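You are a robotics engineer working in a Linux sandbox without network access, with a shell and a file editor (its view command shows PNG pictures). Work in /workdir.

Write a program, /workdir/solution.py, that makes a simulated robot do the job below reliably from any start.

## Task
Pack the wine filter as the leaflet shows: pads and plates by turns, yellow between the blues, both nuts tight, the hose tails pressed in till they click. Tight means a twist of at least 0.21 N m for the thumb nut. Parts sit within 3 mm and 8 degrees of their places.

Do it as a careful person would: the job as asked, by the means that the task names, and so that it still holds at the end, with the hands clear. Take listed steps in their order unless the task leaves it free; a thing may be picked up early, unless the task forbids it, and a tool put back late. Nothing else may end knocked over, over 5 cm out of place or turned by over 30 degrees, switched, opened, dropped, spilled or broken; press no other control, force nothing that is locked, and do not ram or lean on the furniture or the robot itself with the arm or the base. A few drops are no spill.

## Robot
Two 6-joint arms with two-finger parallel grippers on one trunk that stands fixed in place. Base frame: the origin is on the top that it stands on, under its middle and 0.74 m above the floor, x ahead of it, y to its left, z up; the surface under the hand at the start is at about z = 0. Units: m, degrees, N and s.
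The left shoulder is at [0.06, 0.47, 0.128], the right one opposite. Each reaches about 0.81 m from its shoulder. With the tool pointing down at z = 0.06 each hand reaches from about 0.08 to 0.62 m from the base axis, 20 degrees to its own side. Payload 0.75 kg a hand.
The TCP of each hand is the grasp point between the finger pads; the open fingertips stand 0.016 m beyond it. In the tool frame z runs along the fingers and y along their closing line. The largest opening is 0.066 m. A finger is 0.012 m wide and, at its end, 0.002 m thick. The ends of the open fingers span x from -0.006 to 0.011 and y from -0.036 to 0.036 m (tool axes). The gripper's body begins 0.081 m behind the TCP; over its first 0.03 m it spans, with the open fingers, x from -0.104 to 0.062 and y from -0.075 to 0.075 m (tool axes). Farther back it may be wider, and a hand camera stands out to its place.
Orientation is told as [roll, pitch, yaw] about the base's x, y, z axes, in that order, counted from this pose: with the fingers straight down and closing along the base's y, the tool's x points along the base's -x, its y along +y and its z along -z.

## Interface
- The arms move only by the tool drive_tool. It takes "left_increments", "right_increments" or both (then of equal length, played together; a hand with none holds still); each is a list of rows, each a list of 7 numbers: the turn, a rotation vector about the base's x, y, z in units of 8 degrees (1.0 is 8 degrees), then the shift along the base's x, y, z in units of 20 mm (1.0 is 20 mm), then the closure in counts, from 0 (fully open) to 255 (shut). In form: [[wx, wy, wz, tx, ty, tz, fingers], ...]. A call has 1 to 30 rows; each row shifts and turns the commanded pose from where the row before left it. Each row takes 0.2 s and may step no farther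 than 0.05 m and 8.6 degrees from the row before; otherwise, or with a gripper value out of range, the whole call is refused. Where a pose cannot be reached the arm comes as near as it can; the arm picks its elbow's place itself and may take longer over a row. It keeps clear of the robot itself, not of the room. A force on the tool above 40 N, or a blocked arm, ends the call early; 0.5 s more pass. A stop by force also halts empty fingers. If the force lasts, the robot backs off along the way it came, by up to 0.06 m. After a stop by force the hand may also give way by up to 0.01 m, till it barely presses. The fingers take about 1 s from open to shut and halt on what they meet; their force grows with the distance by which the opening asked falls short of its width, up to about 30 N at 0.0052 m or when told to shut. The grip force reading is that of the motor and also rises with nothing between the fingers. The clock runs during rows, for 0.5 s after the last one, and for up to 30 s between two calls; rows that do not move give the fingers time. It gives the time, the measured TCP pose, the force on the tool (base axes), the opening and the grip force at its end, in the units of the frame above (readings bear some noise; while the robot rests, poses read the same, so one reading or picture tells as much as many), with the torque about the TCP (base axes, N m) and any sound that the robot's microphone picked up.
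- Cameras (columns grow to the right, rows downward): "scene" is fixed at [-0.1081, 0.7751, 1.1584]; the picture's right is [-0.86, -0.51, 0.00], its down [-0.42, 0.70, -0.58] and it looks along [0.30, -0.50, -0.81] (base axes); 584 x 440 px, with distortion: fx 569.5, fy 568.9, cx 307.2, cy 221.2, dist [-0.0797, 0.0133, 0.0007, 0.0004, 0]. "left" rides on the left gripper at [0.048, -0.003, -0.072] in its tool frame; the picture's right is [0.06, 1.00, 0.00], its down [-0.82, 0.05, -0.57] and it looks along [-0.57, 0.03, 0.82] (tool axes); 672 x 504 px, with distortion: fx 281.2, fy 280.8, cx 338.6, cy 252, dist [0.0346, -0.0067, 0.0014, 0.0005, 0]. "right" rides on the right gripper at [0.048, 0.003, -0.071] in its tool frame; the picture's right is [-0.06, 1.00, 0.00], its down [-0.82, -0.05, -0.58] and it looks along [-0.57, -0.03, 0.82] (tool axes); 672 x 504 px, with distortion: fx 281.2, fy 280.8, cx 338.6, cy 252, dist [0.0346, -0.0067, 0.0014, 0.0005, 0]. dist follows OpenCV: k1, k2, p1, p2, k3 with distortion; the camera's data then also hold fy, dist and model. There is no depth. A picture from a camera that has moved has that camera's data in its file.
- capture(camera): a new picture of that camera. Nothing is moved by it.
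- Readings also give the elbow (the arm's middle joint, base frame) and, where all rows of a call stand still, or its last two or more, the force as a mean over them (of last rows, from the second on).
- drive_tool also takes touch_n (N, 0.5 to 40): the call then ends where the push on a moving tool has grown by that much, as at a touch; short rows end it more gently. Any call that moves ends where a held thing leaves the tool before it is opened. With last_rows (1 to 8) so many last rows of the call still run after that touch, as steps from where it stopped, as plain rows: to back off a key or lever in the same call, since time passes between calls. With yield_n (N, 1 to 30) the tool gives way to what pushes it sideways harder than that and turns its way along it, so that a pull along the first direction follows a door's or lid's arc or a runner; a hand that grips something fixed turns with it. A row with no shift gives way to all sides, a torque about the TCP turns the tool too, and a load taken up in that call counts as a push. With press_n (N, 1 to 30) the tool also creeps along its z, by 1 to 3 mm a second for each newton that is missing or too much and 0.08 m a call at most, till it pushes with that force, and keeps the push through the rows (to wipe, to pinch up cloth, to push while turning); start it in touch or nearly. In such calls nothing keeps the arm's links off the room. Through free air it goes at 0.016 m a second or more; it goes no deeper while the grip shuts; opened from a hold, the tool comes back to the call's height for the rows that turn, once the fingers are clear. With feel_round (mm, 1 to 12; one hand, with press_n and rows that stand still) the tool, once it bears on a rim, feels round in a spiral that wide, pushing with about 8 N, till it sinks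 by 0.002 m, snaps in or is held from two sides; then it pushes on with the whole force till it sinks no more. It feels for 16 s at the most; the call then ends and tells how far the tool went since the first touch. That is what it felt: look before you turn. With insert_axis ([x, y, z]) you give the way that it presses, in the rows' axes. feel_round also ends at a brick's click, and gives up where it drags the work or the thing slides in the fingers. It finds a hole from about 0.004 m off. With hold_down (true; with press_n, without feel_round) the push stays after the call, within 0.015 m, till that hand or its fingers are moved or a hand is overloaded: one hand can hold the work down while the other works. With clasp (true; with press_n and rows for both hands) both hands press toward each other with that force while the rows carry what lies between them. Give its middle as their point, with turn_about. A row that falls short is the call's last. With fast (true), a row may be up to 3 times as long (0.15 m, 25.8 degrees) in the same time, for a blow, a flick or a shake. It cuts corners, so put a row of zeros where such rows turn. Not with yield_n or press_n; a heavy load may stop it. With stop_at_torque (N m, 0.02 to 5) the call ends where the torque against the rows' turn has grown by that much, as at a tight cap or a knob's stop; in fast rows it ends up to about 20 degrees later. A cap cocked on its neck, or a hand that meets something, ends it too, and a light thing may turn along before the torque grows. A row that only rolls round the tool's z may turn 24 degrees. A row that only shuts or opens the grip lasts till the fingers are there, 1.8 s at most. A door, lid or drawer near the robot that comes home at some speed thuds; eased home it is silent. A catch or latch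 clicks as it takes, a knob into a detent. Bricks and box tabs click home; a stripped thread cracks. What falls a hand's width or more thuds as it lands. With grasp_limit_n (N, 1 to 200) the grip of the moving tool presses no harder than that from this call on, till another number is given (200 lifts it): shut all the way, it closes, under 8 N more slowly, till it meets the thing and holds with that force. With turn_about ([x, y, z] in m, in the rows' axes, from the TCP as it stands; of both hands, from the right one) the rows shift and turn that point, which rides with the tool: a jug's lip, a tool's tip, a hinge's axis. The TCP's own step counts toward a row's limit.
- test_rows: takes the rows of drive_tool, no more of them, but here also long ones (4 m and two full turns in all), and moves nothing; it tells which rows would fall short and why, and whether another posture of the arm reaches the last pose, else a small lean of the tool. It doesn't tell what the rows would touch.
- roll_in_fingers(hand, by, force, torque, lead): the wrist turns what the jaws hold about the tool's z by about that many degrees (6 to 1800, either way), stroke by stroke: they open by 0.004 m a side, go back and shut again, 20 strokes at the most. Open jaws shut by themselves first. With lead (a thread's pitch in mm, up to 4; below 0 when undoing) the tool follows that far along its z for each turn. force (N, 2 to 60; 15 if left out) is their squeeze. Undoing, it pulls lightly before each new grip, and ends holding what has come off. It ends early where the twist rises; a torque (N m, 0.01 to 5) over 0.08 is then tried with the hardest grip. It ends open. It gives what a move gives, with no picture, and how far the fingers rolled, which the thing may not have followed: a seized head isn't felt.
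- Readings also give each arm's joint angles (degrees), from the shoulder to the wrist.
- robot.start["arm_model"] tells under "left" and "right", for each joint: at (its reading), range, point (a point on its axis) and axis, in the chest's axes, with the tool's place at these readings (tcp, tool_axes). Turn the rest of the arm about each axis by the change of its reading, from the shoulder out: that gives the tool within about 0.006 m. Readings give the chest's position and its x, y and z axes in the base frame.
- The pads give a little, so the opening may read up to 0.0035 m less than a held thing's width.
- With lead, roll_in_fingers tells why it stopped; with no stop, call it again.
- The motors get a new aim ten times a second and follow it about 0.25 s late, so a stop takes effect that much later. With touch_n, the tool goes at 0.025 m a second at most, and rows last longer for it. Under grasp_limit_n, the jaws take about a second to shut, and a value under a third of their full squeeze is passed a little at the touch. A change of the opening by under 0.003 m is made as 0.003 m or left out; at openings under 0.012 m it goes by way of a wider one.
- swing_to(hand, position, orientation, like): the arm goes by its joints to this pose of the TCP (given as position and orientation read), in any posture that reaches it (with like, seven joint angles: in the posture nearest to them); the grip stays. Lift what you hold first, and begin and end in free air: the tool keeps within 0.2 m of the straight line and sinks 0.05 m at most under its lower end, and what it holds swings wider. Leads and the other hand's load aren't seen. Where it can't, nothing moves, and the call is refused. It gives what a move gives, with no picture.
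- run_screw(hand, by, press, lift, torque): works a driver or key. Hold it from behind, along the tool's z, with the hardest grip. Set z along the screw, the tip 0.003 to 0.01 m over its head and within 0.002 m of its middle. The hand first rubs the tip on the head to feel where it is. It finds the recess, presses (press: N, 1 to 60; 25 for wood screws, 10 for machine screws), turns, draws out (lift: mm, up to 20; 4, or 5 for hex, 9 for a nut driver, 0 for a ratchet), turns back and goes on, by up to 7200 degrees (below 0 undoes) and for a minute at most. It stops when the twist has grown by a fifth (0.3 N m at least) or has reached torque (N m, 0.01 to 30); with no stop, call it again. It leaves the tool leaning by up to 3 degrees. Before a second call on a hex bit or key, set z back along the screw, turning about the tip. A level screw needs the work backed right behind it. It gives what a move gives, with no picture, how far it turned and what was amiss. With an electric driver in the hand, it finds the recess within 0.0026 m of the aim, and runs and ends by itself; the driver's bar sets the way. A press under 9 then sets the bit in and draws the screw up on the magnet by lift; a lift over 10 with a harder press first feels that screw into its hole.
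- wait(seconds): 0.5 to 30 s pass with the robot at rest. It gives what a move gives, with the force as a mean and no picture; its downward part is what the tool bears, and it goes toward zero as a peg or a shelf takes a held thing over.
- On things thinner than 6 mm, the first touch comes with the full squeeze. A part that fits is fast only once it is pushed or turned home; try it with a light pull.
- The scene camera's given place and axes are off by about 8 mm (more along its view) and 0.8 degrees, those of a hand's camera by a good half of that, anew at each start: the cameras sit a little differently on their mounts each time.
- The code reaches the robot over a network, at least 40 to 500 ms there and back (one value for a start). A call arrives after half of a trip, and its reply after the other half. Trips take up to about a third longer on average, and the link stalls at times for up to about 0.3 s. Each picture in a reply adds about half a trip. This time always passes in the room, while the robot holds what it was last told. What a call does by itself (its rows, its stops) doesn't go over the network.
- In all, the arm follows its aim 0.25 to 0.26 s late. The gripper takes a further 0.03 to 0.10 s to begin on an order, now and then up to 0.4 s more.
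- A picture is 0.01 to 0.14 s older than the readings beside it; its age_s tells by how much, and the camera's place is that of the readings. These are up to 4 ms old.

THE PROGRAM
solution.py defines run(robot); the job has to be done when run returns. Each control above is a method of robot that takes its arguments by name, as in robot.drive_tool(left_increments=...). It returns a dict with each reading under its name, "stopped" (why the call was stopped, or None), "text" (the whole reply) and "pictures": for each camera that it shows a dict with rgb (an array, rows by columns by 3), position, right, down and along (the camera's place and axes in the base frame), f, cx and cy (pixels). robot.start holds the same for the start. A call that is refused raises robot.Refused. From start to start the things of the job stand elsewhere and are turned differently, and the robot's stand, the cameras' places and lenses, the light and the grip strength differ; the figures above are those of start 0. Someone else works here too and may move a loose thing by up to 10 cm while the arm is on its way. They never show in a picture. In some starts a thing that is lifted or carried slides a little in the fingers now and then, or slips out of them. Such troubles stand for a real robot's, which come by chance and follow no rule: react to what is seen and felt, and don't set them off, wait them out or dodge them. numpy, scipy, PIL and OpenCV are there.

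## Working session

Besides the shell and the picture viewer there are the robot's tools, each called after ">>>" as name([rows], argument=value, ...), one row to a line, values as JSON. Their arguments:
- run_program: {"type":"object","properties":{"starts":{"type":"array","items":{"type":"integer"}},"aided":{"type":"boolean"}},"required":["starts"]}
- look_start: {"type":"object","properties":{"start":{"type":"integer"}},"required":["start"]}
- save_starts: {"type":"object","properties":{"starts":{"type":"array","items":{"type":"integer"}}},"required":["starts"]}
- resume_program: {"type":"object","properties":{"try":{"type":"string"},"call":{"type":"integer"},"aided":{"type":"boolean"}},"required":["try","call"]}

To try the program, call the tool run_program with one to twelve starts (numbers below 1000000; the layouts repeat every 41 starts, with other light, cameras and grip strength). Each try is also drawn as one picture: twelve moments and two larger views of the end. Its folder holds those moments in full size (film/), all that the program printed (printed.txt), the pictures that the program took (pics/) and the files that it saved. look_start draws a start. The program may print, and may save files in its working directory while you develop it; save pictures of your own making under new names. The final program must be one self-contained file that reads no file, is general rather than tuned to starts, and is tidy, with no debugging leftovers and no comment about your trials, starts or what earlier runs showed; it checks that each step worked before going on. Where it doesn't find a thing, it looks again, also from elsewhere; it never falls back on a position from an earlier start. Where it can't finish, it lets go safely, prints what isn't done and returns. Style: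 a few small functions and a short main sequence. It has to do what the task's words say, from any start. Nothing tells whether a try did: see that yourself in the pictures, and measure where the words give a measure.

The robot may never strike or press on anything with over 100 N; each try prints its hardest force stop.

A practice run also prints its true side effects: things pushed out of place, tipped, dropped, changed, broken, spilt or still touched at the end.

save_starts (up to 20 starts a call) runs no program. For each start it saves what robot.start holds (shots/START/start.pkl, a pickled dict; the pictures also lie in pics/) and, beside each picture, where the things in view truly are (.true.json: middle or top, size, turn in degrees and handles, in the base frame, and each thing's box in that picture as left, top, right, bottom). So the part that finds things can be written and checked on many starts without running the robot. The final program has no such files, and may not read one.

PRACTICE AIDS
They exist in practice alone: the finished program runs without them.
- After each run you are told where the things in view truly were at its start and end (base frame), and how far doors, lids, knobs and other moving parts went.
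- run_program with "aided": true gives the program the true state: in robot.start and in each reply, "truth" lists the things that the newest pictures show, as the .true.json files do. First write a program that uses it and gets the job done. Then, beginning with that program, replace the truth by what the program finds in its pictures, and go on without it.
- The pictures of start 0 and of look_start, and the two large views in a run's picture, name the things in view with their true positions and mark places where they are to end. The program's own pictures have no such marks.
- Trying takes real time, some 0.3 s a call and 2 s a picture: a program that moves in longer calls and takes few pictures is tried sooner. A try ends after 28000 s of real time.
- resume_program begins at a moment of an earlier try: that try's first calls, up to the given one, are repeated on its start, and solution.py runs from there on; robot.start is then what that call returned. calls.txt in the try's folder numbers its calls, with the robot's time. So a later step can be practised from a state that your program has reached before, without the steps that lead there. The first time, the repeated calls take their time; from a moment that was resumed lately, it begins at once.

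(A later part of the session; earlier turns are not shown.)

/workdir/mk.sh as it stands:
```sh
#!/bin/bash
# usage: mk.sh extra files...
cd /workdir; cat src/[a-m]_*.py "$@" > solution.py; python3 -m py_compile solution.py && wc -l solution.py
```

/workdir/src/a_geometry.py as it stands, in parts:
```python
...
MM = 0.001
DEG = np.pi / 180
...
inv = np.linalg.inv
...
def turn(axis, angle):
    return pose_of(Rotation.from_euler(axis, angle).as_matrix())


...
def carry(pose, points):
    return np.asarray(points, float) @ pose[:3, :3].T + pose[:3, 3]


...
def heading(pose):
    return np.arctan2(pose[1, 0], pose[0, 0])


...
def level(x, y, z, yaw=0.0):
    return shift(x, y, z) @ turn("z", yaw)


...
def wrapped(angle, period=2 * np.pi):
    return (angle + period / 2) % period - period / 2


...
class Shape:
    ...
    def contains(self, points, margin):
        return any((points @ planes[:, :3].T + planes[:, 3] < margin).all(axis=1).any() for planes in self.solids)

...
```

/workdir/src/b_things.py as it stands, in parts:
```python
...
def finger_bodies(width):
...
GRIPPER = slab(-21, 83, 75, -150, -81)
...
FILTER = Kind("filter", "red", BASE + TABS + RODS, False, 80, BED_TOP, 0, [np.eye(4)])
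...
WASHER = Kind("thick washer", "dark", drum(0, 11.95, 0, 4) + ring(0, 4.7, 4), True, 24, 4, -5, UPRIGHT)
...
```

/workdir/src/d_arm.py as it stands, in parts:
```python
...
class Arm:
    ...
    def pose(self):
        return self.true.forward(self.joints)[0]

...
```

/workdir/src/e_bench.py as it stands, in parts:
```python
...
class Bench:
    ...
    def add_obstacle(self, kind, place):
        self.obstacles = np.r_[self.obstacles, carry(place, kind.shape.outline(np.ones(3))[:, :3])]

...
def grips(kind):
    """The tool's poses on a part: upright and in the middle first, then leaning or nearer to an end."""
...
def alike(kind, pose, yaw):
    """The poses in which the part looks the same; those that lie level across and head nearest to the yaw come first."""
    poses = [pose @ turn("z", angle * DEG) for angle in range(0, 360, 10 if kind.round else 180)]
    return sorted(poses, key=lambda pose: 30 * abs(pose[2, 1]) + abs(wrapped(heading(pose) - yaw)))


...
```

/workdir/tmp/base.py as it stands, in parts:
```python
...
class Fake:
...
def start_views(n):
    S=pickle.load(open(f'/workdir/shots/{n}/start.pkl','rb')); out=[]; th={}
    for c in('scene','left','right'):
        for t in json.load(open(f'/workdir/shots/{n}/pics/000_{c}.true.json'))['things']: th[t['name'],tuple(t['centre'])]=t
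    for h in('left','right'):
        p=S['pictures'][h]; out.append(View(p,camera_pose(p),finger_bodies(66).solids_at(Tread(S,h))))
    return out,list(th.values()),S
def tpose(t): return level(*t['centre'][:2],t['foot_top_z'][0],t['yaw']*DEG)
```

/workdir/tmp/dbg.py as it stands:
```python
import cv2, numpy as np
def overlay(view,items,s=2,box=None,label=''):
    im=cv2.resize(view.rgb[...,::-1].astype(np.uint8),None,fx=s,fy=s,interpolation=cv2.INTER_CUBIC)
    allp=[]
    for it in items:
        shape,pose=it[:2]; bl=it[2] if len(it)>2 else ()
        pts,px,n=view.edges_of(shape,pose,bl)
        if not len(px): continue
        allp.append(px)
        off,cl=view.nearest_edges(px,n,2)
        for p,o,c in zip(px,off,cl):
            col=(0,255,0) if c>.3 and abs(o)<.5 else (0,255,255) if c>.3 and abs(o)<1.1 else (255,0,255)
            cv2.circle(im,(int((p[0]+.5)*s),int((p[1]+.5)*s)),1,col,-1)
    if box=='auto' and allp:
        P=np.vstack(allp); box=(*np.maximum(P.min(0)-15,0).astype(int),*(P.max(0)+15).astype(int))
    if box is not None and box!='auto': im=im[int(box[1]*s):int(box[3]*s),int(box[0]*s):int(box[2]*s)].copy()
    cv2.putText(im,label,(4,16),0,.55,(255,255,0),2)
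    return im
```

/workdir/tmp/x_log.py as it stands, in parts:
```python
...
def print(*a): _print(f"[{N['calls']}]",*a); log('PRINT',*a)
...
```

```bash
cd /workdir && cat src/f_steps.py tmp/x_log.py tmp/base.py tmp/an18.py
```

```text
# ---------------------------------------------------------------- taking a part and putting it on

def pick(bench, kind, plan):
    """Looks at the part twice on the way down, grips it, and gives its pose in the tool's frame."""
    arm, grip, place, _ = plan
    arm.open_to(opening(kind))
    for height, spread in ((80, ROUGH), (25, doubt(0.5 if kind.round else 2, 2.5, 3, 3))):
        bench.travel(arm, shift(z=height * MM) @ place @ grip)
        found = identify(arm.look(), kind, place, spread, 0.55 if kind.round else 0.68)
        if not found:
            raise Trouble("it is not where it was seen")
        place = levelled(kind, found.pose)
    hand = kept_above(place @ grip, 0, kind.width)
    arm.settle(shift(z=22 * MM) @ hand, doubt(1, 0.6, 1, 3))
    arm.move(shift(z=3 * MM) @ hand, pace=0.25)
    arm.settle(hand, doubt(1, 0.6, 1, 1.2))
    arm.open_to(0, 15 if kind is PAD else 200)
    if not arm.holds(kind):
        raise Trouble("the fingers did not close on it")
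    return inv(arm.pose) @ place


def in_hand(arm, kind, held):
    """The part's pose in the tool's frame, measured anew: it may have slid or swung in the fingers."""
    view = arm.look()
    view.move_to(arm.mount)
    slid, swung = (fit(view, kind.shape, held, np.r_[np.array([0.4, swing, 0.4]) * DEG, np.array([along, 0.8, 5]) * MM])
                   for swing, along in ((0.5 if kind.round else 1.5, 3), (7, 7)))
    found = swung if swung.support > slid.support + 0.06 else slid
    if not arm.holds(kind) or found.support < 0.45:
        raise Trouble("it does not sit in the fingers")
    return found.pose


def socket_seen(bench, arm, held, goal):
    """The goal, shifted as far as the pressure plate is seen to lie off the filter's middle."""
    view, plate = arm.look(), bench.place_of(STACK[-1])
    view.blockers += TAIL.shape.solids_at(arm.pose @ held)
    found = fit(view, PRESSURE.shape, plate, doubt(0.3, 0.5, 1.5, 1.5))
    return shift(*(found.pose - plate)[:2, 3]) @ goal if found.support > 0.5 else goal


def insert(bench, arm, seat, goal, held):
    """Carries the part over its rods or socket and works it on; gives its pose in the tool's frame."""
    def at(height, aside=(0, 0)):
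        return shift(*aside, (seat.mouth + height) * MM - goal[2, 3]) @ goal @ inv(held)

    arm.move(arm.drawn_in(shift(z=0.03) @ arm.pose), pace=0.5)
    bench.travel(arm, at(22))
    held = in_hand(arm, seat.kind, held)
    if seat.kind is TAIL:
        goal = socket_seen(bench, arm, held, goal)
    for aside in np.array([(0, 0), (0, 0), (1, 0), (-1, 0), (0, 1), (0, -1), (1, 1), (-1, -1), (1, -1), (-1, 1)]) * 1.4 * MM:
        arm.move(at(7, aside), pace=0.2)
        arm.settle(at(3, aside), doubt(1, 3, 0.5, 1.5) if seat.kind.round else doubt(0.8, 0.25, 0.5, 1.5))
        arm.wiggle_to(at(-9, aside))
        held = in_hand(arm, seat.kind, held)
        ends = np.array([(ROD_X, 0, 0), (-ROD_X, 0, 0)]) * MM * (not seat.kind.round)
        if carry(arm.pose @ held, ends)[:, 2].max() < (seat.mouth - 3.5) * MM:
            return held
    raise Trouble("it would not go on")


def lower(bench, arm, seat, goal, held):
    """Takes the part down its rods as far as the hand has room, and lets go."""
    hand = kept_above(shift(z=3 * MM) @ level(*goal[:2, 3], seat.z * MM, heading(goal)) @ inv(held), (seat.z + 4) * MM, arm.width)
    while hand[2, 3] < arm.pose[2, 3] and not bench.clear(hand, opening(seat.kind)):
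        hand = shift(z=2 * MM) @ hand
    if hand[2, 3] < arm.pose[2, 3] - 4 * MM:
        arm.move(hand, pace=0.3)


def let_go(arm):
    arm.open_to(arm.width + 16)
    for _ in range(2):
        with contextlib.suppress(Trouble):
            return arm.move(arm.drawn_in(shift(z=max(0.03, 0.145 - arm.pose[2, 3])) @ arm.pose), pace=0.6)


def sighted(bench, seat, height):
    """Where the part is, if it is on its rods or in its socket; it is looked for near a height (mm)."""
    goal = shift(z=(height - seat.z) * MM) @ bench.place_of(seat)
    for yaw in (None, 0, 45):
        view = bench.arm.look() if yaw is None else bench.look_at(level(*goal[:2, 3], 0.1, yaw * DEG), 0.06)
        found = view and identify(view, seat.kind, goal, doubt(0.5 if seat.kind.round else 2, 1, 1.5, 4))
        if found and apart(found.pose, goal) < 4 * MM:
            return found.pose
    return None


def draw_nearer(bench, kind, place):
    """Hooks the shut fingers behind a part that lies too far out to be gripped, and draws it in."""
    arm = min(bench.arms, key=lambda arm: arm.distance(place))
    away = arm.bearing(place)
    if not kind.round:
        away += wrapped(heading(place) + np.pi / 2 - away, np.pi)
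    behind = level(*place[:3, 3], away) @ shift((kind.width / 2 + 24) * MM)
    hook = arm.vantage(behind, FINGER_END * MM)
    if hook is None or not bench.clear(hook, 0):
        raise Trouble("no hand can get at it")
    hook = kept_above(hook, MM, 0)
    arm.open_to(4)
    bench.travel(arm, shift(z=0.03) @ hook)
    arm.settle(hook, doubt(3, 3, 3, 1.5))
    arm.move(shift(*-0.06 * behind[:2, 0]) @ hook, pace=0.25)
    raise Trouble("it had to be drawn nearer")


def bring(bench, seat, place):
    """Takes the part from its place to its seat. If it will not go on, it is laid back."""
    plan = bench.plan(seat.kind, place, shift(z=(seat.mouth - 9 - seat.z) * MM) @ bench.place_of(seat))
    if not plan:
        draw_nearer(bench, seat.kind, place)
    arm, held = plan.arm, pick(bench, seat.kind, plan)
    taken_from = arm.pose @ held
    try:
        held = insert(bench, arm, seat, plan.goal, held)
    except Trouble:
        if arm.holds(seat.kind):
            bench.travel(arm, shift(z=0.03) @ taken_from @ inv(held))
            arm.move(shift(z=4 * MM) @ taken_from @ inv(held), pace=0.25)
        raise
    lower(bench, arm, seat, plan.goal, held)


def put_on(bench, seat):
    kind, goal = seat.kind, bench.place_of(seat)
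    near = shift(-0.1) @ goal if kind.round else shift(0.15, 0.3 if kind is PAD else -0.3)
    for _ in range(8):
        place = levelled(kind, bench.search(kind, near)[1].pose)
        try:
            bring(bench, seat, place)
        except Trouble as trouble:
            print(f"{kind.name}: {trouble}")
            near = bench.arm.pose
            for hints in bench.hints.values():
                hints.clear()
        let_go(bench.arm)
        pose = sighted(bench, seat, seat.z) if apart(bench.arm.pose, goal) < 0.05 else None
        if pose is not None and -2.5 * MM < (pose - goal)[2, 3] < 5 * MM:
            return bench.add_obstacle(kind, goal)
    raise Trouble(f"the {kind.name} could not be put on")


# ---------------------------------------------------------------- nuts and hose tails

STROKE = 320
TWIST = 0.33


def take_hold(bench, seat, kind, height):
    """Brings an open hand, as upright as may be, over a part that is on the filter."""
    place = shift(z=(height - seat.z) * MM) @ bench.place_of(seat)
    plan = bench.plan(kind, place, place, rise=0)
    if not plan:
        raise Trouble(f"no hand can get at the {kind.name}")
    plan.arm.open_to(opening(kind))
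    bench.travel(plan.arm, shift(z=0.028) @ plan.place @ plan.grip)
    return plan


def grip_nut(bench, arm, seat, height, ahead, force):
    """Turns the open hand back till it has so many degrees ahead of it, and grips the nut. Gives the nut's height."""
    arm.open_to(opening(NUT))
    arm.roll(STROKE / 2 + arm.sign * arm.joints[5] / DEG - ahead, 23)
    nut = shift(z=(height - seat.z) * MM) @ bench.place_of(seat)
    found = identify(arm.look(), NUT, nut, doubt(0.3, 1, 1.5, 2), 0.45)
    if not found:
        raise Trouble("the nut is not on its rod")
    hand = level(*found.pose[:3, 3], heading(arm.pose @ DOWN)) @ shift(z=2 * MM) @ grips(NUT)[0]
    arm.settle(hand, doubt(1.5, 5, 0.9, 1.7))
    arm.open_to(0, force)
    return found.pose[2, 3] / MM


def run_down(bench, seat):
    """Spins the nut with a light grip till it lies on its washer."""
    arm, height, stalled = take_hold(bench, seat, NUT, seat.z).arm, seat.z, False
    for _ in range(16):
        height = grip_nut(bench, arm, seat, height, STROKE, 12)
        stalled = arm.roll(STROKE, 14, stop_at_torque=0.09)
        if stalled and height < NUT_HOME + 2.2:
            return let_go(arm)
    raise Trouble("the nut does not run down")


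def tighten(bench, seat):
    """Turns the nut on in small steps with the full grip, till the wrist reads the twist with some to spare."""
    arm = take_hold(bench, seat, NUT, NUT_HOME).arm
    for _ in range(4):
        grip_nut(bench, arm, seat, NUT_HOME, STROKE / 2 + 30, 200)
        twists = [0, 0, 0]
        for _ in range(28):
            arm.roll(5 if twists[-1] > TWIST / 2 else 10, 4)
            twists.append(arm.moment[2])
            if np.mean(twists[-3:]) > TWIST:
                print(f"thumb nut: tight at {np.mean(twists[-3:]):.2f} N m")
                return let_go(arm)
            if -arm.sign * arm.joints[5] > STROKE / 2 * DEG:
                break
    raise Trouble("the nut does not come tight")


def press_home(bench, seat):
    """Holds the tail by its barb, with the fingertips on its collar, and pushes till it clicks."""
    barb = TAIL._replace(width=11, fingertips=25)
    for force in (16, 28, 30, 30):
        if "snap" in bench.arm.sounds:
            break
        arm, grip, place, _ = take_hold(bench, seat, barb, seat.z)
        found = identify(arm.look(), TAIL, place, doubt(1, 1, 1.5, 2), 0.45)
        if not found:
            raise Trouble("the hose tail is not in its socket")
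        arm.move(shift(z=4 * MM) @ levelled(TAIL, found.pose) @ grip, pace=0.3)
        arm.settle(levelled(TAIL, found.pose) @ grip, doubt(1, 5, 0.7, 1.5))
        arm.open_to(0)
        arm.drive([STILL] * 14, press_n=force, insert_axis=[0, 0, -1])
        let_go(arm)
    if "snap" not in bench.arm.sounds:
        raise Trouble("the hose tail did not click")
    bench.arm.sounds = ""


# ---------------------------------------------------------------- the job

LAYERS = PAD, BLUE, PAD, YELLOW, PAD, BLUE, PAD, PRESSURE
LEVELS = BED_TOP + np.cumsum([0] + [kind.thickness for kind in LAYERS])
NUT_HOME = LEVELS[-1] + WASHER.thickness
STACK = [Seat(kind, 0, z, ROD_TOP) for kind, z in zip(LAYERS, LEVELS)]
WASHERS = [Seat(WASHER, x, LEVELS[-1], ROD_TOP) for x in (ROD_X, -ROD_X)]
NUTS = [Seat(NUT, x, THREAD_TOP, ROD_TOP) for x in (ROD_X, -ROD_X)]
TAILS = [Seat(TAIL, x, LEVELS[-1] + 1.5, LEVELS[-1] + 12) for x in (SOCKET_X, -SOCKET_X)]
STEPS = ([(put_on, seat) for seat in STACK + WASHERS]
         + [(step, seat) for seat in NUTS for step in (put_on, run_down)] + [(tighten, seat) for seat in NUTS[::-1]]
         + [(step, seat) for seat in TAILS for step in (put_on, press_home)])


def run(robot):
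    bench, to_do = Bench(robot), list(STEPS)
    try:
        for arm in bench.arms:
            bench.calibrate(arm)
        while to_do:
            step, seat = to_do[0]
            step(bench, seat)
            to_do.pop(0)
        print("The filter is packed.")
    except (Trouble, robot.Refused) as trouble:
        print(f"Stopped: {trouble}. Not done:", "; ".join(f"{step.__name__} {seat.kind.name}" for step, seat in to_do))
        let_go(bench.arm)
    for arm in bench.arms:
        with contextlib.suppress(Trouble):
            bench.travel(arm, arm.home)


# ================= development logging
import pickle, time, sys
np.set_printoptions(suppress=True,precision=2,linewidth=170)
def fmt(t): return '['+' '.join(f'{v:.1f}' for v in t[:3]/DEG)+' | '+' '.join(f'{v:.1f}' for v in t[3:]/MM)+']'
def pf(p): return f'({p[0,3]/MM:.1f} {p[1,3]/MM:.1f} {p[2,3]/MM:.1f} h{heading(p)/DEG:.0f} t{tilt(p)/DEG:.1f})'
LOG=open('log.txt','w'); N=dict(calls=0,t=0,views=0); BENCH=[]
def log(*a): _print(f"{N['calls']:4d} {N['t']:6.0f}",*a,file=LOG,flush=True)
_print=print
def print(*a): _print(f"[{N['calls']}]",*a); log('PRINT',*a)
class Spy:
    def __init__(s,r): s.r=r; s.start=r.start; s.Refused=r.Refused
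    def __getattr__(s,name):
        def call(**kw):
            rep=getattr(s.r,name)(**kw); N['calls']+=1; N['t']=rep.get('time_s',N['t'])
            if rep.get('stopped') or rep.get('heard'): log('  REPLY',rep.get('stopped'),'heard',rep.get('heard'))
            if rep.get('heard') and 'snap' not in str(rep['heard']): print('heard',rep['heard'])
            N['truth']=rep.get('truth') or N.get('truth')
            return rep
        return call
def wrap(owner,name,after=None,before=None):
    f=owner[name] if isinstance(owner,dict) else getattr(owner,name)
    @functools.wraps(f)
    def g(*a,**k):
        if before: before(*a,**k)
        r=f(*a,**k)
        if after: after(r,*a,**k)
        return r
    owner.__setitem__(name,g) if isinstance(owner,dict) else setattr(owner,name,g)
    return g
import os; os.makedirs('v',exist_ok=True)
VF=open('views.pk','wb')
def _look(v,arm):
    v.n=N['views']; N['views']+=1
    pickle.dump(('view',v.n,dict(jpg=cv2.imencode('.jpg',v.rgb.astype(np.uint8)[...,::-1],[1,93])[1],f=v.focal[0],fy=v.focal[1],cx=v.centre[0],cy=v.centre[1],dist=v.dist,pose=v.pose,blockers=v.blockers,wood=v.wood,tool=arm.pose,mount=arm.mount,side=arm.side,truth=N.get('truth'),call=N['calls'])),VF); VF.flush()
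wrap(Arm,'look',_look)
def _fit(r,view,shape,guess,spread):
    k=next((k for k in KINDS if k.shape is shape),None)
    if k and hasattr(view,'n'):
        who=sys._getframe(2).f_code.co_name; who=sys._getframe(3).f_code.co_name if who in('identify','<genexpr>') else who
        if who!='search' or r.support>.55: log(f'  v{view.n}',who,k.name.split()[-1],pf(r.pose),'d',fmt(twist(guess,r.pose)),f's{r.support:.2f} n{r.count:.0f}')
        pickle.dump(('fit',view.n,dict(kind=k.name,fit=r.pose,guess=guess,spread=spread,pose=view.pose,who=who,support=r.support)),VF)
G=globals(); wrap(G,'fit',_fit)
wrap(Bench,'plan',lambda r,b,k,*a,**kw:log('  plan',r and (r.arm.side,'lean',round(np.arctan2(-r.grip[0,2],-r.grip[2,2])/DEG),'x',round(r.grip[0,3]/MM),pf(r.place),pf(r.goal))))
wrap(Bench,'calibrate',lambda r,b,a:log('  errors',a.side,a.errors[:9]/DEG,a.errors[9:12]/MM,pf(a.stand),'filter',pf(b.filter)))
wrap(Arm,'roll',lambda r,a,d,s,**k:log(f'  roll {d:.0f} j6 {a.joints[5]/DEG:.0f} m {a.moment[2]:.2f} f',a.force,f'w{a.width:.1f}',pf(a.pose)) if a.closure==255 else 0)
wrap(Arm,'wiggle_to',lambda r,a,p:log('  wiggled',fmt(twist(p,a.pose)),a.force))
wrap(Arm,'settle',lambda r,a,p,t:log('  UNSETTLED',fmt(twist(p,a.pose)),a.force) if (abs(twist(p,a.pose))>t).any() else 0)
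wrap(Arm,'open_to',lambda r,a,w,f=0:log(f'  shut {a.width:.1f}',a.force) if w==0 else 0)
wrap(G,'pick',lambda r,b,k,p:log('  picked',fmt(twist(inv(p.grip),r))))
def snapshot(b,i):
    pickle.dump(('state',N['calls'],dict(step=i,filter=b.filter,obstacles=b.obstacles,arm=b.arms.index(b.arm),arms=[{k:(tuple(v) if isinstance(v,Linkage) else v) for k,v in a.__dict__.items() if k!='robot'} for a in b.arms])),VF); VF.flush()
def _step(i,f):
    @functools.wraps(f)
    def g(b,s): log('STEP',i,f.__name__,s.kind.name,s.x,f'real {time.time()-T0:.0f}'); snapshot(b,i); return f(b,s)
    return g
T0=time.time()
STEPS=[(_step(i,f),s) for i,(f,s) in enumerate(STEPS)]
_run=run
def run(robot): _run(Spy(robot))
import sys,time,glob,os; sys.path.insert(0,'/workdir/tmp')
from lib import *
from mont import *
from dbg import *
exec(compile(''.join(open(f).read() for f in sorted(glob.glob('/workdir/src/[a-m]_*.py'))),'src','exec'))
np.set_printoptions(suppress=True,precision=2,linewidth=160)
def load(run):
    V=[]
    for f in sorted(glob.glob(f'/workdir/runs/{run}/views*.pkl'),key=lambda f:int(f.split('views')[-1][:-4])): V+=pickle.load(open(f,'rb'))
    return V
def view_of(d): return View(dict(d,rgb=cv2.imdecode(d['png'],1)),d['pose'],d['blockers'])
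KD={k.name:k for k in KINDS}
def show(d,s=1,box=None,label=''):
    v=view_of(d); sh=KD[d['kind']].shape if 'kind' in d else FILTER.shape if 'top' in d else None
    return overlay(v,[(sh,d['fit'])] if sh and d.get('fit') is not None else [],s,box,label+' '+d['tag'])
def scan(V,make,values,sp=None):
    sp=doubt(1,1,2,2) if sp is None else sp
    vs=[view_of(d) for d in V]
    print(' '.join(f'{x:g}:{np.mean([refine([v],make(x),d["fit"],d["fit"],sp,reaches=(3,2,2,2)).support for v,d in zip(vs,V)]):.3f}' for x in values))
def scan_fixed(V,make,values):
    vs=[view_of(d) for d in V]; o=[]
    for x in values:
        m=[matches([v],make(x),d['fit'],2,()) for v,d in zip(vs,V)]
        off=np.concatenate([a[1] for a in m]); cl=np.concatenate([a[2] for a in m])
        o.append(f'{x:g}:{np.mean(np.minimum(2*cl,1)*np.exp(-off**2)):.2f}')
    print(*o)
def optimise(V,make,p,names,rounds=4,sp=None):
    """Gauss-Newton on shape parameters with free pose per view"""
    sp=doubt(2,2,5,5) if sp is None else sp
    vs=[view_of(d) if 'png' in d else d['view'] for d in V]; poses=[d['fit'] for d in V]; p=dict(p)
    for it in range(rounds):
        H=np.eye(len(names))/3**2; g=np.zeros(len(names)); sup=[]
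        S=make(**p); Sd=[make(**{**p,n:p[n]+1e-3}) for n in names]
        for i,v in enumerate(vs):
            f=refine([v],S,poses[i],poses[i],sp,reaches=(3,2,2)); poses[i]=T=f.pose; sup.append(f.support)
            eye=carry(inv(T),v.pose[:3,3]); E=S.outline(eye); pts=carry(T,E[:,:3]); seen=v.sees(pts,S.solids_at(T))
            P,px,n=v.edges_of(S,T); off,cl=v.nearest_edges(px,n,3 if it<2 else 2); A=v.slopes(P,n,T[:3,3])
            B=np.array([((v.project(carry(T,s.outline(eye)[:,:3]))[seen]-px)*n).sum(1)/1e-3 if len(s.outline(eye))==len(E) else 0*off for s in Sd]).T
            w=cl/(1+(off/(2 if it<2 else 1))**2)**2
            Hi=inv((A.T*w)@A+np.diag(sp**-2.)); C=(B.T*w)@A
            H+=(B.T*w)@B-C@Hi@C.T; g+=(B.T*w)@off-C@Hi@((A.T*w)@off)
        d=np.linalg.solve(H,g)
        for n,x in zip(names,d): p[n]+=x
        print(round(np.mean(sup),3),{n:round(float(p[n]),2) for n in names})
    print('sd',np.sqrt(np.diag(inv(H)))); return p,poses

class Fake:
    def __init__(s,start): s.start=start
def start_views(n):
    S=pickle.load(open(f'/workdir/shots/{n}/start.pkl','rb')); out=[]; th={}
    for c in('scene','left','right'):
        for t in json.load(open(f'/workdir/shots/{n}/pics/000_{c}.true.json'))['things']: th[t['name'],tuple(t['centre'])]=t
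    for h in('left','right'):
        p=S['pictures'][h]; out.append(View(p,camera_pose(p),finger_bodies(66).solids_at(Tread(S,h))))
    return out,list(th.values()),S
def tpose(t): return level(*t['centre'][:2],t['foot_top_z'][0],t['yaw']*DEG)
exec(open('tmp/base.py').read())
lay=pickle.load(open('tmp/layouts.pkl','rb')); FP={}
for n in map(int,sys.argv[1:]):
    vs,th,S=start_views(n); b=Bench(Fake(S)); best=None
    for a,v in zip(b.arms,vs):
        v.wood=a.wood
        for g in guesses(v,FILTER):
            f=identify(v,FILTER,g,ROUGH,.7)
            if f and (best is None or f.count>best.count): best=f
    p=S['pictures']['scene']
    F=level(*best.pose[:2,3],0,heading(best.pose)%np.pi) if best else level(lay[n][0],lay[n][1],0,lay[n][2]*DEG)
    b.filter=F; b.add_obstacle(FILTER,F); out=[]; t0=time.time()
    parts=[(t['name'],tpose(t)) for t in th]
    for step,seat in STEPS:
        k=seat.kind; goal=b.place_of(seat)
        if step is put_on:
            near=shift(-0.1)@goal if k.round else shift(0.15,0.3 if k is PAD else -0.3)
            c=sorted([(apart(p,near),i) for i,(m,p) in enumerate(parts) if m==k.name])
            pl=b.plan(k,parts.pop(c[0][1])[1],shift(z=(seat.mouth-9-seat.z)*MM)@goal) if c else 0
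            b.add_obstacle(k,goal)
        elif step is tighten: continue
        else: pl=b.plan(k if k is NUT else TAIL._replace(width=11,fingertips=25),goal,goal,0)
        if not pl: out.append('?' if pl==0 else 'NONE'); continue
        lean=round(np.arctan2(-pl.grip[0,2],-pl.grip[2,2])/DEG); al=round((pl.grip@shift(FINGER_X*MM*(k is not NUT),0,.011))[0,3]/MM)
        out.append((pl.arm.side[0].upper() if step is put_on else pl.arm.side[0])+str(lean)+(f'+{al}' if al else '')+(f'y{heading(pl.place)/DEG:.0f}' if k.round and abs(heading(pl.place))>.2 else ''))
    print(n,bool(best),F[:2,3].round(2),round(heading(F)/DEG),' '.join(out),round(time.time()-t0))
```

```bash
cd /workdir && ls runs | tail -30; ls runs/019_start18 runs/019_start18/film | head -40; cat tmp/lib.py tmp/mont.py tmp/dbg.py; export OMP_NUM_THREADS=1; python3 tmp/an18.py 0 1 2 3
```

```text
002_start1
004_start0
005_start0
005_start2
005_start4
006_start0
007_start0
008_start0
009_start0
010_start0
011_start0
012_start0
013_start0
014_start0
015_start0
016_start0
017_start0
018_start0
019_start13
019_start18
019_start23
019_start3
019_start30
019_start36
runs/019_start18:
calls.txt
film
film.png
pics
printed.txt
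solution.py
views0.pkl

runs/019_start18/film:
00_0s.png
01_7s.png
02_14s.png
03_14s.png
04_19s.png
05_25s.png
06_32s.png
07_38s.png
08_43s.png
09_43s.png
10_49s.png
11_49s.png
import numpy as np, cv2, json, pickle
from scipy.spatial.transform import Rotation as Rot
R0=np.diag([-1.,1,-1])
def toolR(o): return Rot.from_euler('xyz',o,degrees=True).as_matrix()@R0
def T_(R,p):
    T=np.eye(4);T[:3,:3]=R;T[:3,3]=p;return T
def camT(p):
    R=np.c_[p['right'],p['down'],p['along']]
    U,_,V=np.linalg.svd(R);return T_(U@V,p['position'])
def K_(p): return np.array([[p['f'],0,p['cx']],[0,p.get('fy',p['f']),p['cy']],[0,0,1.]])
def rays(p,px):
    n=cv2.undistortPoints(np.asarray(px,float).reshape(-1,1,2),K_(p),np.array(p['dist'],float)).reshape(-1,2)
    return np.c_[n,np.ones(len(n))]
def onplane(p,px,z,T=None):
    T=camT(p) if T is None else T
    d=rays(p,px)@T[:3,:3].T
    return T[:3,3]+d*((z-T[2,3])/d[:,2])[:,None]
def proj(p,X,T=None):
    T=camT(p) if T is None else T
    Xc=(np.asarray(X,float).reshape(-1,3)-T[:3,3])@T[:3,:3]
    return cv2.projectPoints(Xc,np.zeros(3),np.zeros(3),K_(p),np.array(p['dist'],float))[0].reshape(-1,2)
class Kin:
    def __init__(s,start,h):
        m=start['arm_model'][h]; k=[0,1,3,4,5,6]
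        s.at=np.radians(np.array(m['at'])[k]); s.pt=np.array(m['point'])[k]+start['chest position']
        a=np.array(m['axis'])[k]; s.ax=a/np.linalg.norm(a,axis=1)[:,None]
        U,_,V=np.linalg.svd(np.array(m['tool_axes']).T)
        s.T0=T_(U@V,np.array(m['tcp'])+start['chest position'])
    def fk(s,q):
        T=np.eye(4); A=[];P=[]
        for a,p,d in zip(s.ax,s.pt,q-s.at):
            A.append(T[:3,:3]@a);P.append(T[:3,:3]@p+T[:3,3])
            R=cv2.Rodrigues(a*d)[0]; T=T@T_(R,p-R@p)
        T=T@s.T0; A=np.array(A);P=np.array(P)
        s.P=P
        return T,np.r_[A.T,np.cross(A,T[:3,3]-P).T]
    def ik(s,T,q):
        for i in range(20):
            F,J=s.fk(q); e=np.r_[Rot.from_matrix(T[:3,:3]@F[:3,:3].T).as_rotvec(),T[:3,3]-F[:3,3]]
            q=q+np.linalg.solve(J.T@J+1e-7*np.eye(6),J.T@e)
            if np.abs(e).max()<1e-7: break
        return q
def qread(r,h): return np.radians(np.array(r[h+'_joint angles'])[[0,1,3,4,5,6]])
def Tread(r,h): return T_(toolR(r[h+'_orientation']),r[h+'_position'])
import cv2, numpy as np, sys
def mont(files, cols, out, scale=1.0, labels=None):
    ims=[cv2.imread(f) if isinstance(f,str) else f for f in files]
    h=max(i.shape[0] for i in ims); w=max(i.shape[1] for i in ims)
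    rows=(len(ims)+cols-1)//cols
    M=np.zeros((rows*h,cols*w,3),np.uint8)
    for k,i in enumerate(ims):
        i=i.copy()
        if labels: cv2.putText(i,str(labels[k]),(5,22),0,0.7,(0,255,255),2)
        M[(k//cols)*h:(k//cols)*h+i.shape[0],(k%cols)*w:(k%cols)*w+i.shape[1]]=i
    if scale!=1: M=cv2.resize(M,None,fx=scale,fy=scale,interpolation=cv2.INTER_AREA if scale<1 else cv2.INTER_CUBIC)
    cv2.imwrite(out,M)
def crop(im,x0,y0,x1,y1,s=4,grid=10):
    c=cv2.resize(np.ascontiguousarray(im[y0:y1,x0:x1]),None,fx=s,fy=s,interpolation=cv2.INTER_CUBIC)
    if grid:
        for x in range((x0+grid-1)//grid*grid,x1,grid):
            X=int((x-x0+.5)*s); cv2.line(c,(X,0),(X,6),(0,255,0),1)
            if x%(2*grid)==0: cv2.putText(c,str(x),(X-12,18),0,0.35,(0,255,0),1)
        for y in range((y0+grid-1)//grid*grid,y1,grid):
            Y=int((y-y0+.5)*s); cv2.line(c,(0,Y),(6,Y),(0,255,0),1)
            if y%(2*grid)==0: cv2.putText(c,str(y),(8,Y+4),0,0.35,(0,255,0),1)
    return c
import cv2, numpy as np
def overlay(view,items,s=2,box=None,label=''):
    im=cv2.resize(view.rgb[...,::-1].astype(np.uint8),None,fx=s,fy=s,interpolation=cv2.INTER_CUBIC)
    allp=[]
    for it in items:
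        shape,pose=it[:2]; bl=it[2] if len(it)>2 else ()
        pts,px,n=view.edges_of(shape,pose,bl)
        if not len(px): continue
        allp.append(px)
        off,cl=view.nearest_edges(px,n,2)
        for p,o,c in zip(px,off,cl):
            col=(0,255,0) if c>.3 and abs(o)<.5 else (0,255,255) if c>.3 and abs(o)<1.1 else (255,0,255)
            cv2.circle(im,(int((p[0]+.5)*s),int((p[1]+.5)*s)),1,col,-1)
    if box=='auto' and allp:
        P=np.vstack(allp); box=(*np.maximum(P.min(0)-15,0).astype(int),*(P.max(0)+15).astype(int))
    if box is not None and box!='auto': im=im[int(box[1]*s):int(box[3]*s),int(box[0]*s):int(box[2]*s)].copy()
    cv2.putText(im,label,(4,16),0,.55,(255,255,0),2)
    return im
0 True [0.32 0.02] 91 L0 R0 L0 R0 L0 R0 L0 R0 L0y-45 R0y-145 L0 l0 R0y-86 r0 L0 l0 L0y-25 l0 0
1 True [0.33 0.13] 77 L0 R32 L0 R32 L0 R32 L0 R32 L0y-34 L0 L0y146 l0 L0 l0 L0 l0 L0 l0 0
2 False [0.23 0.04] 94 L0 R0 L0 R0 L0 R0 L0 R0 L0y-143 R0y-43 L0y-83 l0 R0 r0 L0 l0 L0y-13 l0 0
3 True [ 0.36 -0.04] 85 L16 R0 L16 R0 L16 R0 L16 R0 L0y47 R0 L0 l0 R0 r0 R0 r0 R0 r0 0
```

View /workdir/start0/pics/000_scene.png

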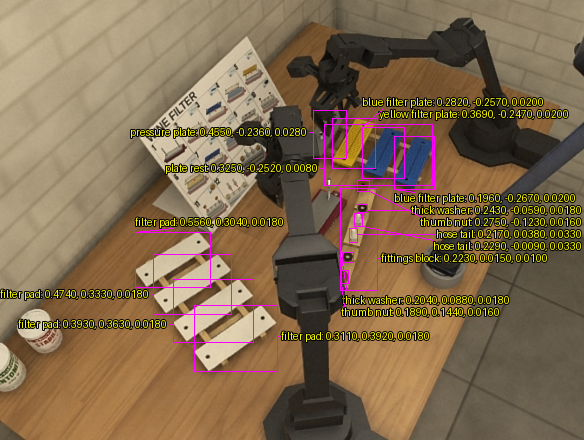

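```bash
cd /workdir && export OMP_NUM_THREADS=1 && python3 - <<'E'
import re
s=open('src/e_bench.py').read()
s=s.replace('''    """The poses in which the part looks the same; those that lie level across and head nearest to the yaw come first."""
    poses = [pose @ turn("z", angle * DEG) for angle in range(0, 360, 10 if kind.round else 180)]
    return sorted(poses, key=lambda pose: 30 * abs(pose[2, 1]) + abs(wrapped(heading(pose) - yaw)))
''','''    """Poses in which the part looks the same; those that head nearest to the yaw come first."""
    angles = np.radians([0, -15, 15]) + yaw - heading(pose) if kind.round else (0, np.pi)
    return sorted((pose @ turn("z", angle) for angle in angles), key=lambda pose: abs(wrapped(heading(pose) - yaw)))
''')
open('src/e_bench.py','w').write(s)
E
python3 - <<'E'
exec(open('tmp/base.py').read())
o=[]
for n in range(40):
    vs,th,S=start_views(n)
    o.append([round(t['yaw']) for t in th if t['name']=='fittings block'][:1])
print(o)
vs,th,S=start_views(0); b=Bench(Fake(S)); F=level(.32,.02,0,91*DEG); b.filter=F; b.add_obstacle(FILTER,F)
for t in th:
    if t['name']=='thick washer':
        hand=level(*tpose(t)[:3,3])@grips(WASHER)[0]; pts=carry(inv(hand),b.obstacles)
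        print('body',GRIPPER.contains(pts,5*MM),'fingers',finger_bodies(38).contains(pts,MM))
E
python3 tmp/an18.py $(seq 0 39)
```

```text
[[-75], [], [], [-103], [], [-106], [-82], [-104], [], [-96], [-86], [-89], [-76], [-88], [-100], [-58], [-95], [], [-75], [-90], [-77], [-90], [], [-54], [-74], [-74], [-106], [-92], [-105], [], [-104], [], [-105], [-94], [], [-77], [-82], [-90], [], [-54]]
body False fingers False
body True fingers False
0 True [0.32 0.02] 91 L0 R0 L0 R0 L0 R0 L0 R0 L-12 R-12 L0 l0 R-12 r0 L0 l0 L-12 l0 0
1 True [0.33 0.13] 77 L0 R32 L0 R32 L0 R32 L0 R32 L-12 L0 L-12 l0 L0 l0 L0 l0 L0 l0 0
2 False [0.23 0.04] 94 L0 R0 L0 R0 L0 R0 L0 R0 L-12y15 NONE L-12 l0 R0 r0 L0 l0 L0y-15 l0 0
3 True [ 0.36 -0.04] 85 L16 R0 L16 R0 L16 R0 L16 R0 L-12 R0 L0 l0 R0 r0 R0 r0 R0 r0 0
4 True [0.33 0.03] 77 L0 R8 L0 R8 L0 R8 L0 R8 L0 R-12 L0 l0 R0y-15 r0 L0 l0 L0 l0 0
5 True [ 0.35 -0.01] 80 L0 R0 L0 R0 L0 R0 L8 R0 L0 R0 L0 l0 R0 r0 L0 l0 R0 r0 0
6 True [0.35 0.02] 89 L0 R8 L0 R8 L0 R8 L0 R8 L0 R-12 L0 l0 R0 r0 L0 l0 R0 r0 0
7 True [0.34 0.08] 83 L0 R16 L0 R16 L0 ? L0 R16 L-12 L-12 L0y15 l0 L0 l0 L0 l0 L-12 l0 0
8 True [0.3  0.12] 105 L0 R32 L0 R32 L0 R32 L0 R32 L0 L0 L-12 l0 L0 l0 L0 l0 L0 l0 0
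9 True [0.31 0.04] 86 L0 R8 L0 R8 L0 R8 L0 R8 L-12 R-12 L-12 l0 R0y-15 r0 L0 l0 L-12 l0 0
10 True [ 0.34 -0.02] 82 L8 R0 L8 R0 L8 R0 L8 R0 L0 R0 L0 l0 R0 r0 L0 l0 R0 r0 0
11 True [0.3  0.03] 79 L0 R0 L0 R0 L0 R0 L0 R0 L0 R-12 L0 l0 R0y15 r0 L0 l0 L0 l0 0
12 True [0.27 0.03] 91 L0 R0 L0 R0 L0 R0 L0 R0 L0 R-12 L0 l0 R-12 r0 L0 l0 L0y-15 l0 0
13 True [0.35 0.06] 81 L0 R16 L0 R16 L0 R16 L32 R16 L0 R-12 L0 l0 R0 r0 L0 l0 L0 l0 0
14 True [0.32 0.01] 94 L0 R0 L0 R0 L0 R0 L0 R0 L-12 R-12 L-12y-15 l0 R0 r0 L0 l0 R-12 r0 0
15 True [ 0.34 -0.05] 98 L8 R0 L8 R0 L8 R0 L8 R0 L0 R0 L0 l0 R-12 r0 R0 r0 R0 r0 0
16 True [0.36 0.07] 82 L0 R16 L0 R16 L0 R16 L0 R16 L0 R0 L0 l0 R0 r0 L0 l0 L0 l0 0
17 True [0.31 0.05] 85 L0 R8 L0 R8 L0 R8 L0 R8 L0 R-12 L0 l0 R-12 r0 L0 l0 L0 l0 0
18 True [0.38 0.1 ] 85 L0 R40 L0 R40 L0 R40 L0 R40 L0 L-12 L0 l0 L-12 l0 L0 l0 L0y15 l0 0
19 True [0.41 0.16] 85 L0 L16 L0 L40+30 L0 L0 L0 R40+30 L0 L0 L0 l0 L0y-15 l0 L0 l0 L0 l0 0
20 True [0.36 0.02] 90 L0 R8 L0 R8 L0 R8 L0 R8 L0 R-12 L0 l0 R-12 r0 L0 l0 R0y15 r0 0
21 True [ 0.28 -0.08] 97 L16 R0 L16 R0 L16 R0 L16 R0 R-12 R-12 R-12 r0 R0y-15 r0 R0 r0 R0y-15 r0 0
22 True [ 0.36 -0.08] 92 L24 R0 L24 R0 L24 R0 L24 R0 R-12 R-12 R-12 r0 R0y-15 r0 R0 r0 R0y15 r0 0
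23 True [0.3 0. ] 101 L0 R0 L0 R0 L0 R0 L0 R0 L0 R-12 L0y-15 l0 R-12 r0 L0 l0 R0 r0 0
24 True [0.28 0.11] 97 L0 R24 L0 R24 L0 R24 L0 R24 L0 L-12 L0 l0 L0y-15 l0 L0 l0 L-12 l0 0
25 True [ 0.3 -0. ] 102 L0 R0 L0 R0 L0 R0 L0 R0 L-12 R-12 L0y-15 l0 R-12 r0 L0 l0 R-12y15 r0 0
26 True [ 0.35 -0.04] 84 L16 R0 L16 R0 L16 R0 L16 R0 L0 R0 L0 l0 R0 r0 R0 r0 R0 r0 0
27 True [0.34 0.02] 96 L0 R8 L0 R8 L0 R8 L0 R8 L-12 R0 L0y-15 l0 R0 r0 L0 l0 R0 r0 0
28 True [ 0.34 -0.02] 87 L8 R0 L8 R0 L8 R0 L8 R0 L-12 R0 L-12 l0 R0 r0 L0 l0 R0y-15 r0 0
29 True [0.31 0.04] 103 L0 R8 L0 R8 L0 R8 L0 R8 L0 R0 L0 l0 R0 r0 L0 l0 L0 l0 0
30 True [0.34 0.1 ] 80 L0 R24 L0 R24 L0 R24 NONE R24 L-12 L-12 L-12 l0 L0y-15 l0 L0 l0 L-12 l0 0
31 True [0.34 0.07] 84 L0 R16 L0 R16 L0 R16 NONE R16 L0 R0 L0 l0 R0 r0 L0 l0 L0 l0 0
32 True [0.34 0.07] 80 L0 R16 L0 R16 L0 R16 L0 R16 L-12 R-12 L0 l0 R-12 r0 L0 l0 L-12 l0 0
33 True [0.33 0.04] 93 L0 R8 L0 R8 L0 R8 L0 R8 L-12 R0 L-12 l0 R0 r0 L0 l0 L0y-15 l0 0
34 True [0.35 0.03] 87 L0 R8 L0 R8 L0 R8 L0 R8 L0 R0 L0 l0 R0 r0 L0 l0 L0 l0 0
35 True [ 0.36 -0.04] 97 L16 R0 L16 R0 L16 R0 L16 R0 L-12 R-12 L0 l0 R-12 r0 R0 r0 R-12 r0 0
36 True [0.36 0.12] 82 L0 R32 L0 R32 L0 R32 L0 R32 L0 L0 L0 l0 L0 l0 L0 l0 L0 l0 0
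37 True [0.32 0.01] 84 L0 R0 L0 R0 L0 R0 L0 R0 L-12 R-12 L-12 l0 R0 r0 L0 l0 R0y-15 r0 0
38 True [0.3  0.06] 79 L0 R8 L0 R8 L0 R8 L0 R8 L0y-15 R-12 L0 l0 R-12 r0 L0 l0 L0 l0 0
39 True [0.35 0.03] 99 L0 R8 L0 R8 L0 R8 L0 R8 L0 R0 L0 l0 R-12 r0 L0 l0 L0 l0 0
```

```bash
cd /workdir && ./mk.sh tmp/x_log.py
```

```text
1087 solution.py
```

>>> run_program(starts=[0,3])

```text
start 0: the program ran to its end; ended at 977 s after 573 calls; force stops 0; side effects: none; picture: runs/020_start0/film.png
truly, at the start (base frame, m): filter pad middle [0.311, 0.392, 0.018], turned -110.0 degrees; blue filter plate middle [0.196, -0.267, 0.02], turned -83.0 degrees; filter pad middle [0.393, 0.363, 0.018], turned -110.0 degrees; yellow filter plate middle [0.369, -0.247, 0.02], turned -83.0 degrees; filter pad middle [0.474, 0.333, 0.018], turned -110.0 degrees; blue filter plate middle [0.282, -0.257, 0.02], turned -83.0 degrees; filter pad middle [0.556, 0.304, 0.018], turned -110.0 degrees; pressure plate middle [0.455, -0.236, 0.028], turned -83.0 degrees; thick washer middle [0.204, 0.088, 0.018], turned -75.0 degrees; thick washer middle [0.243, -0.059, 0.018], turned -75.0 degrees; thumb nut middle [0.189, 0.144, 0.016], turned -75.0 degrees; hose tail middle [0.217, 0.038, 0.033], turned -75.0 degrees; thumb nut middle [0.275, -0.123, 0.016], turned 164.0 degrees; hose tail middle [0.229, -0.009, 0.033], turned -75.0 degrees; fittings block middle [0.223, 0.015, 0.01], turned -75.0 degrees; plate rest middle [0.325, -0.252, 0.008], turned -83.0 degrees
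truly, at the end (base frame, m): filter pad middle [0.325, 0.038, 0.032], turned -89.0 degrees; blue filter plate middle [0.325, 0.039, 0.038], turned -89.0 degrees; filter pad middle [0.325, 0.039, 0.044], turned -89.0 degrees; yellow filter plate middle [0.325, 0.039, 0.05], turned -89.0 degrees; filter pad middle [0.325, 0.038, 0.056], turned -89.0 degrees; blue filter plate middle [0.325, 0.039, 0.062], turned -89.0 degrees; filter pad middle [0.324, 0.039, 0.068], turned -89.0 degrees; pressure plate middle [0.325, 0.038, 0.082], turned -89.0 degrees; thick washer middle [0.323, 0.111, 0.084], turned -72.0 degrees; thumb nut middle [0.323, 0.111, 0.094], turned -55.0 degrees; hose tail middle [0.325, 0.062, 0.107], turned -75.0 degrees; thumb nut middle [0.326, -0.033, 0.094], turned -168.0 degrees; hose tail middle [0.326, 0.014, 0.107], turned -75.0 degrees; plate rest middle [0.325, -0.252, 0.008], turned -83.0 degrees; pad rest middle [0.433, 0.348, 0.008], turned -110.0 degrees; fittings block middle [0.223, 0.012, 0.01], turned -75.0 degrees
[474] thumb nut: tight at 0.35 N m
[492] thumb nut: tight at 0.34 N m
[571] The filter is packed.

start 3: the program ran to its end; ended at 1196 s after 621 calls; force stops 0; side effects: none; picture: runs/020_start3/film.png
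truly, at the start (base frame, m): filter pad middle [0.308, 0.265, 0.018], turned -81.0 degrees; blue filter plate middle [0.213, -0.333, 0.02], turned -78.0 degrees; filter pad middle [0.394, 0.279, 0.018], turned -81.0 degrees; yellow filter plate middle [0.383, -0.298, 0.02], turned -78.0 degrees; filter pad middle [0.48, 0.293, 0.018], turned -81.0 degrees; blue filter plate middle [0.298, -0.315, 0.02], turned -78.0 degrees; filter pad middle [0.565, 0.307, 0.018], turned -81.0 degrees; pressure plate middle [0.469, -0.28, 0.028], turned -78.0 degrees; thick washer middle [0.261, 0.058, 0.018], turned -103.0 degrees; thick washer middle [0.227, -0.091, 0.018], turned -103.0 degrees; thumb nut middle [0.261, 0.128, 0.016], turned 92.0 degrees; hose tail middle [0.249, 0.007, 0.033], turned -103.0 degrees; thumb nut middle [0.214, -0.147, 0.016], turned -103.0 degrees; hose tail middle [0.239, -0.04, 0.033], turned -103.0 degrees; fittings block middle [0.244, -0.017, 0.01], turned -103.0 degrees; pad rest middle [0.437, 0.286, 0.008], turned -81.0 degrees
truly, at the end (base frame, m): filter pad middle [0.368, -0.032, 0.032], turned -94.0 degrees; blue filter plate middle [0.369, -0.032, 0.038], turned -94.0 degrees; filter pad middle [0.37, -0.031, 0.044], turned -94.0 degrees; yellow filter plate middle [0.368, -0.031, 0.05], turned -94.0 degrees; filter pad middle [0.369, -0.033, 0.056], turned -94.0 degrees; blue filter plate middle [0.369, -0.032, 0.062], turned -94.0 degrees; filter pad middle [0.369, -0.032, 0.068], turned -94.0 degrees; pressure plate middle [0.369, -0.031, 0.081], turned -94.0 degrees; thick washer middle [0.374, 0.041, 0.083], turned -108.0 degrees; thick washer middle [0.364, -0.103, 0.083], turned -107.0 degrees; thumb nut middle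 [0.374, 0.04, 0.093], turned 57.0 degrees; hose tail middle [0.371, -0.007, 0.107], turned -104.0 degrees; thumb nut middle [0.364, -0.103, 0.093], turned -141.0 degrees; hose tail middle [0.368, -0.055, 0.107], turned -104.0 degrees; plate rest middle [0.341, -0.306, 0.008], turned -78.0 degrees; pad rest middle [0.437, 0.286, 0.008], turned -81.0 degrees
[463] thumb nut: tight at 0.33 N m
[542] thumb nut: tight at 0.33 N m
[619] The filter is packed.
```

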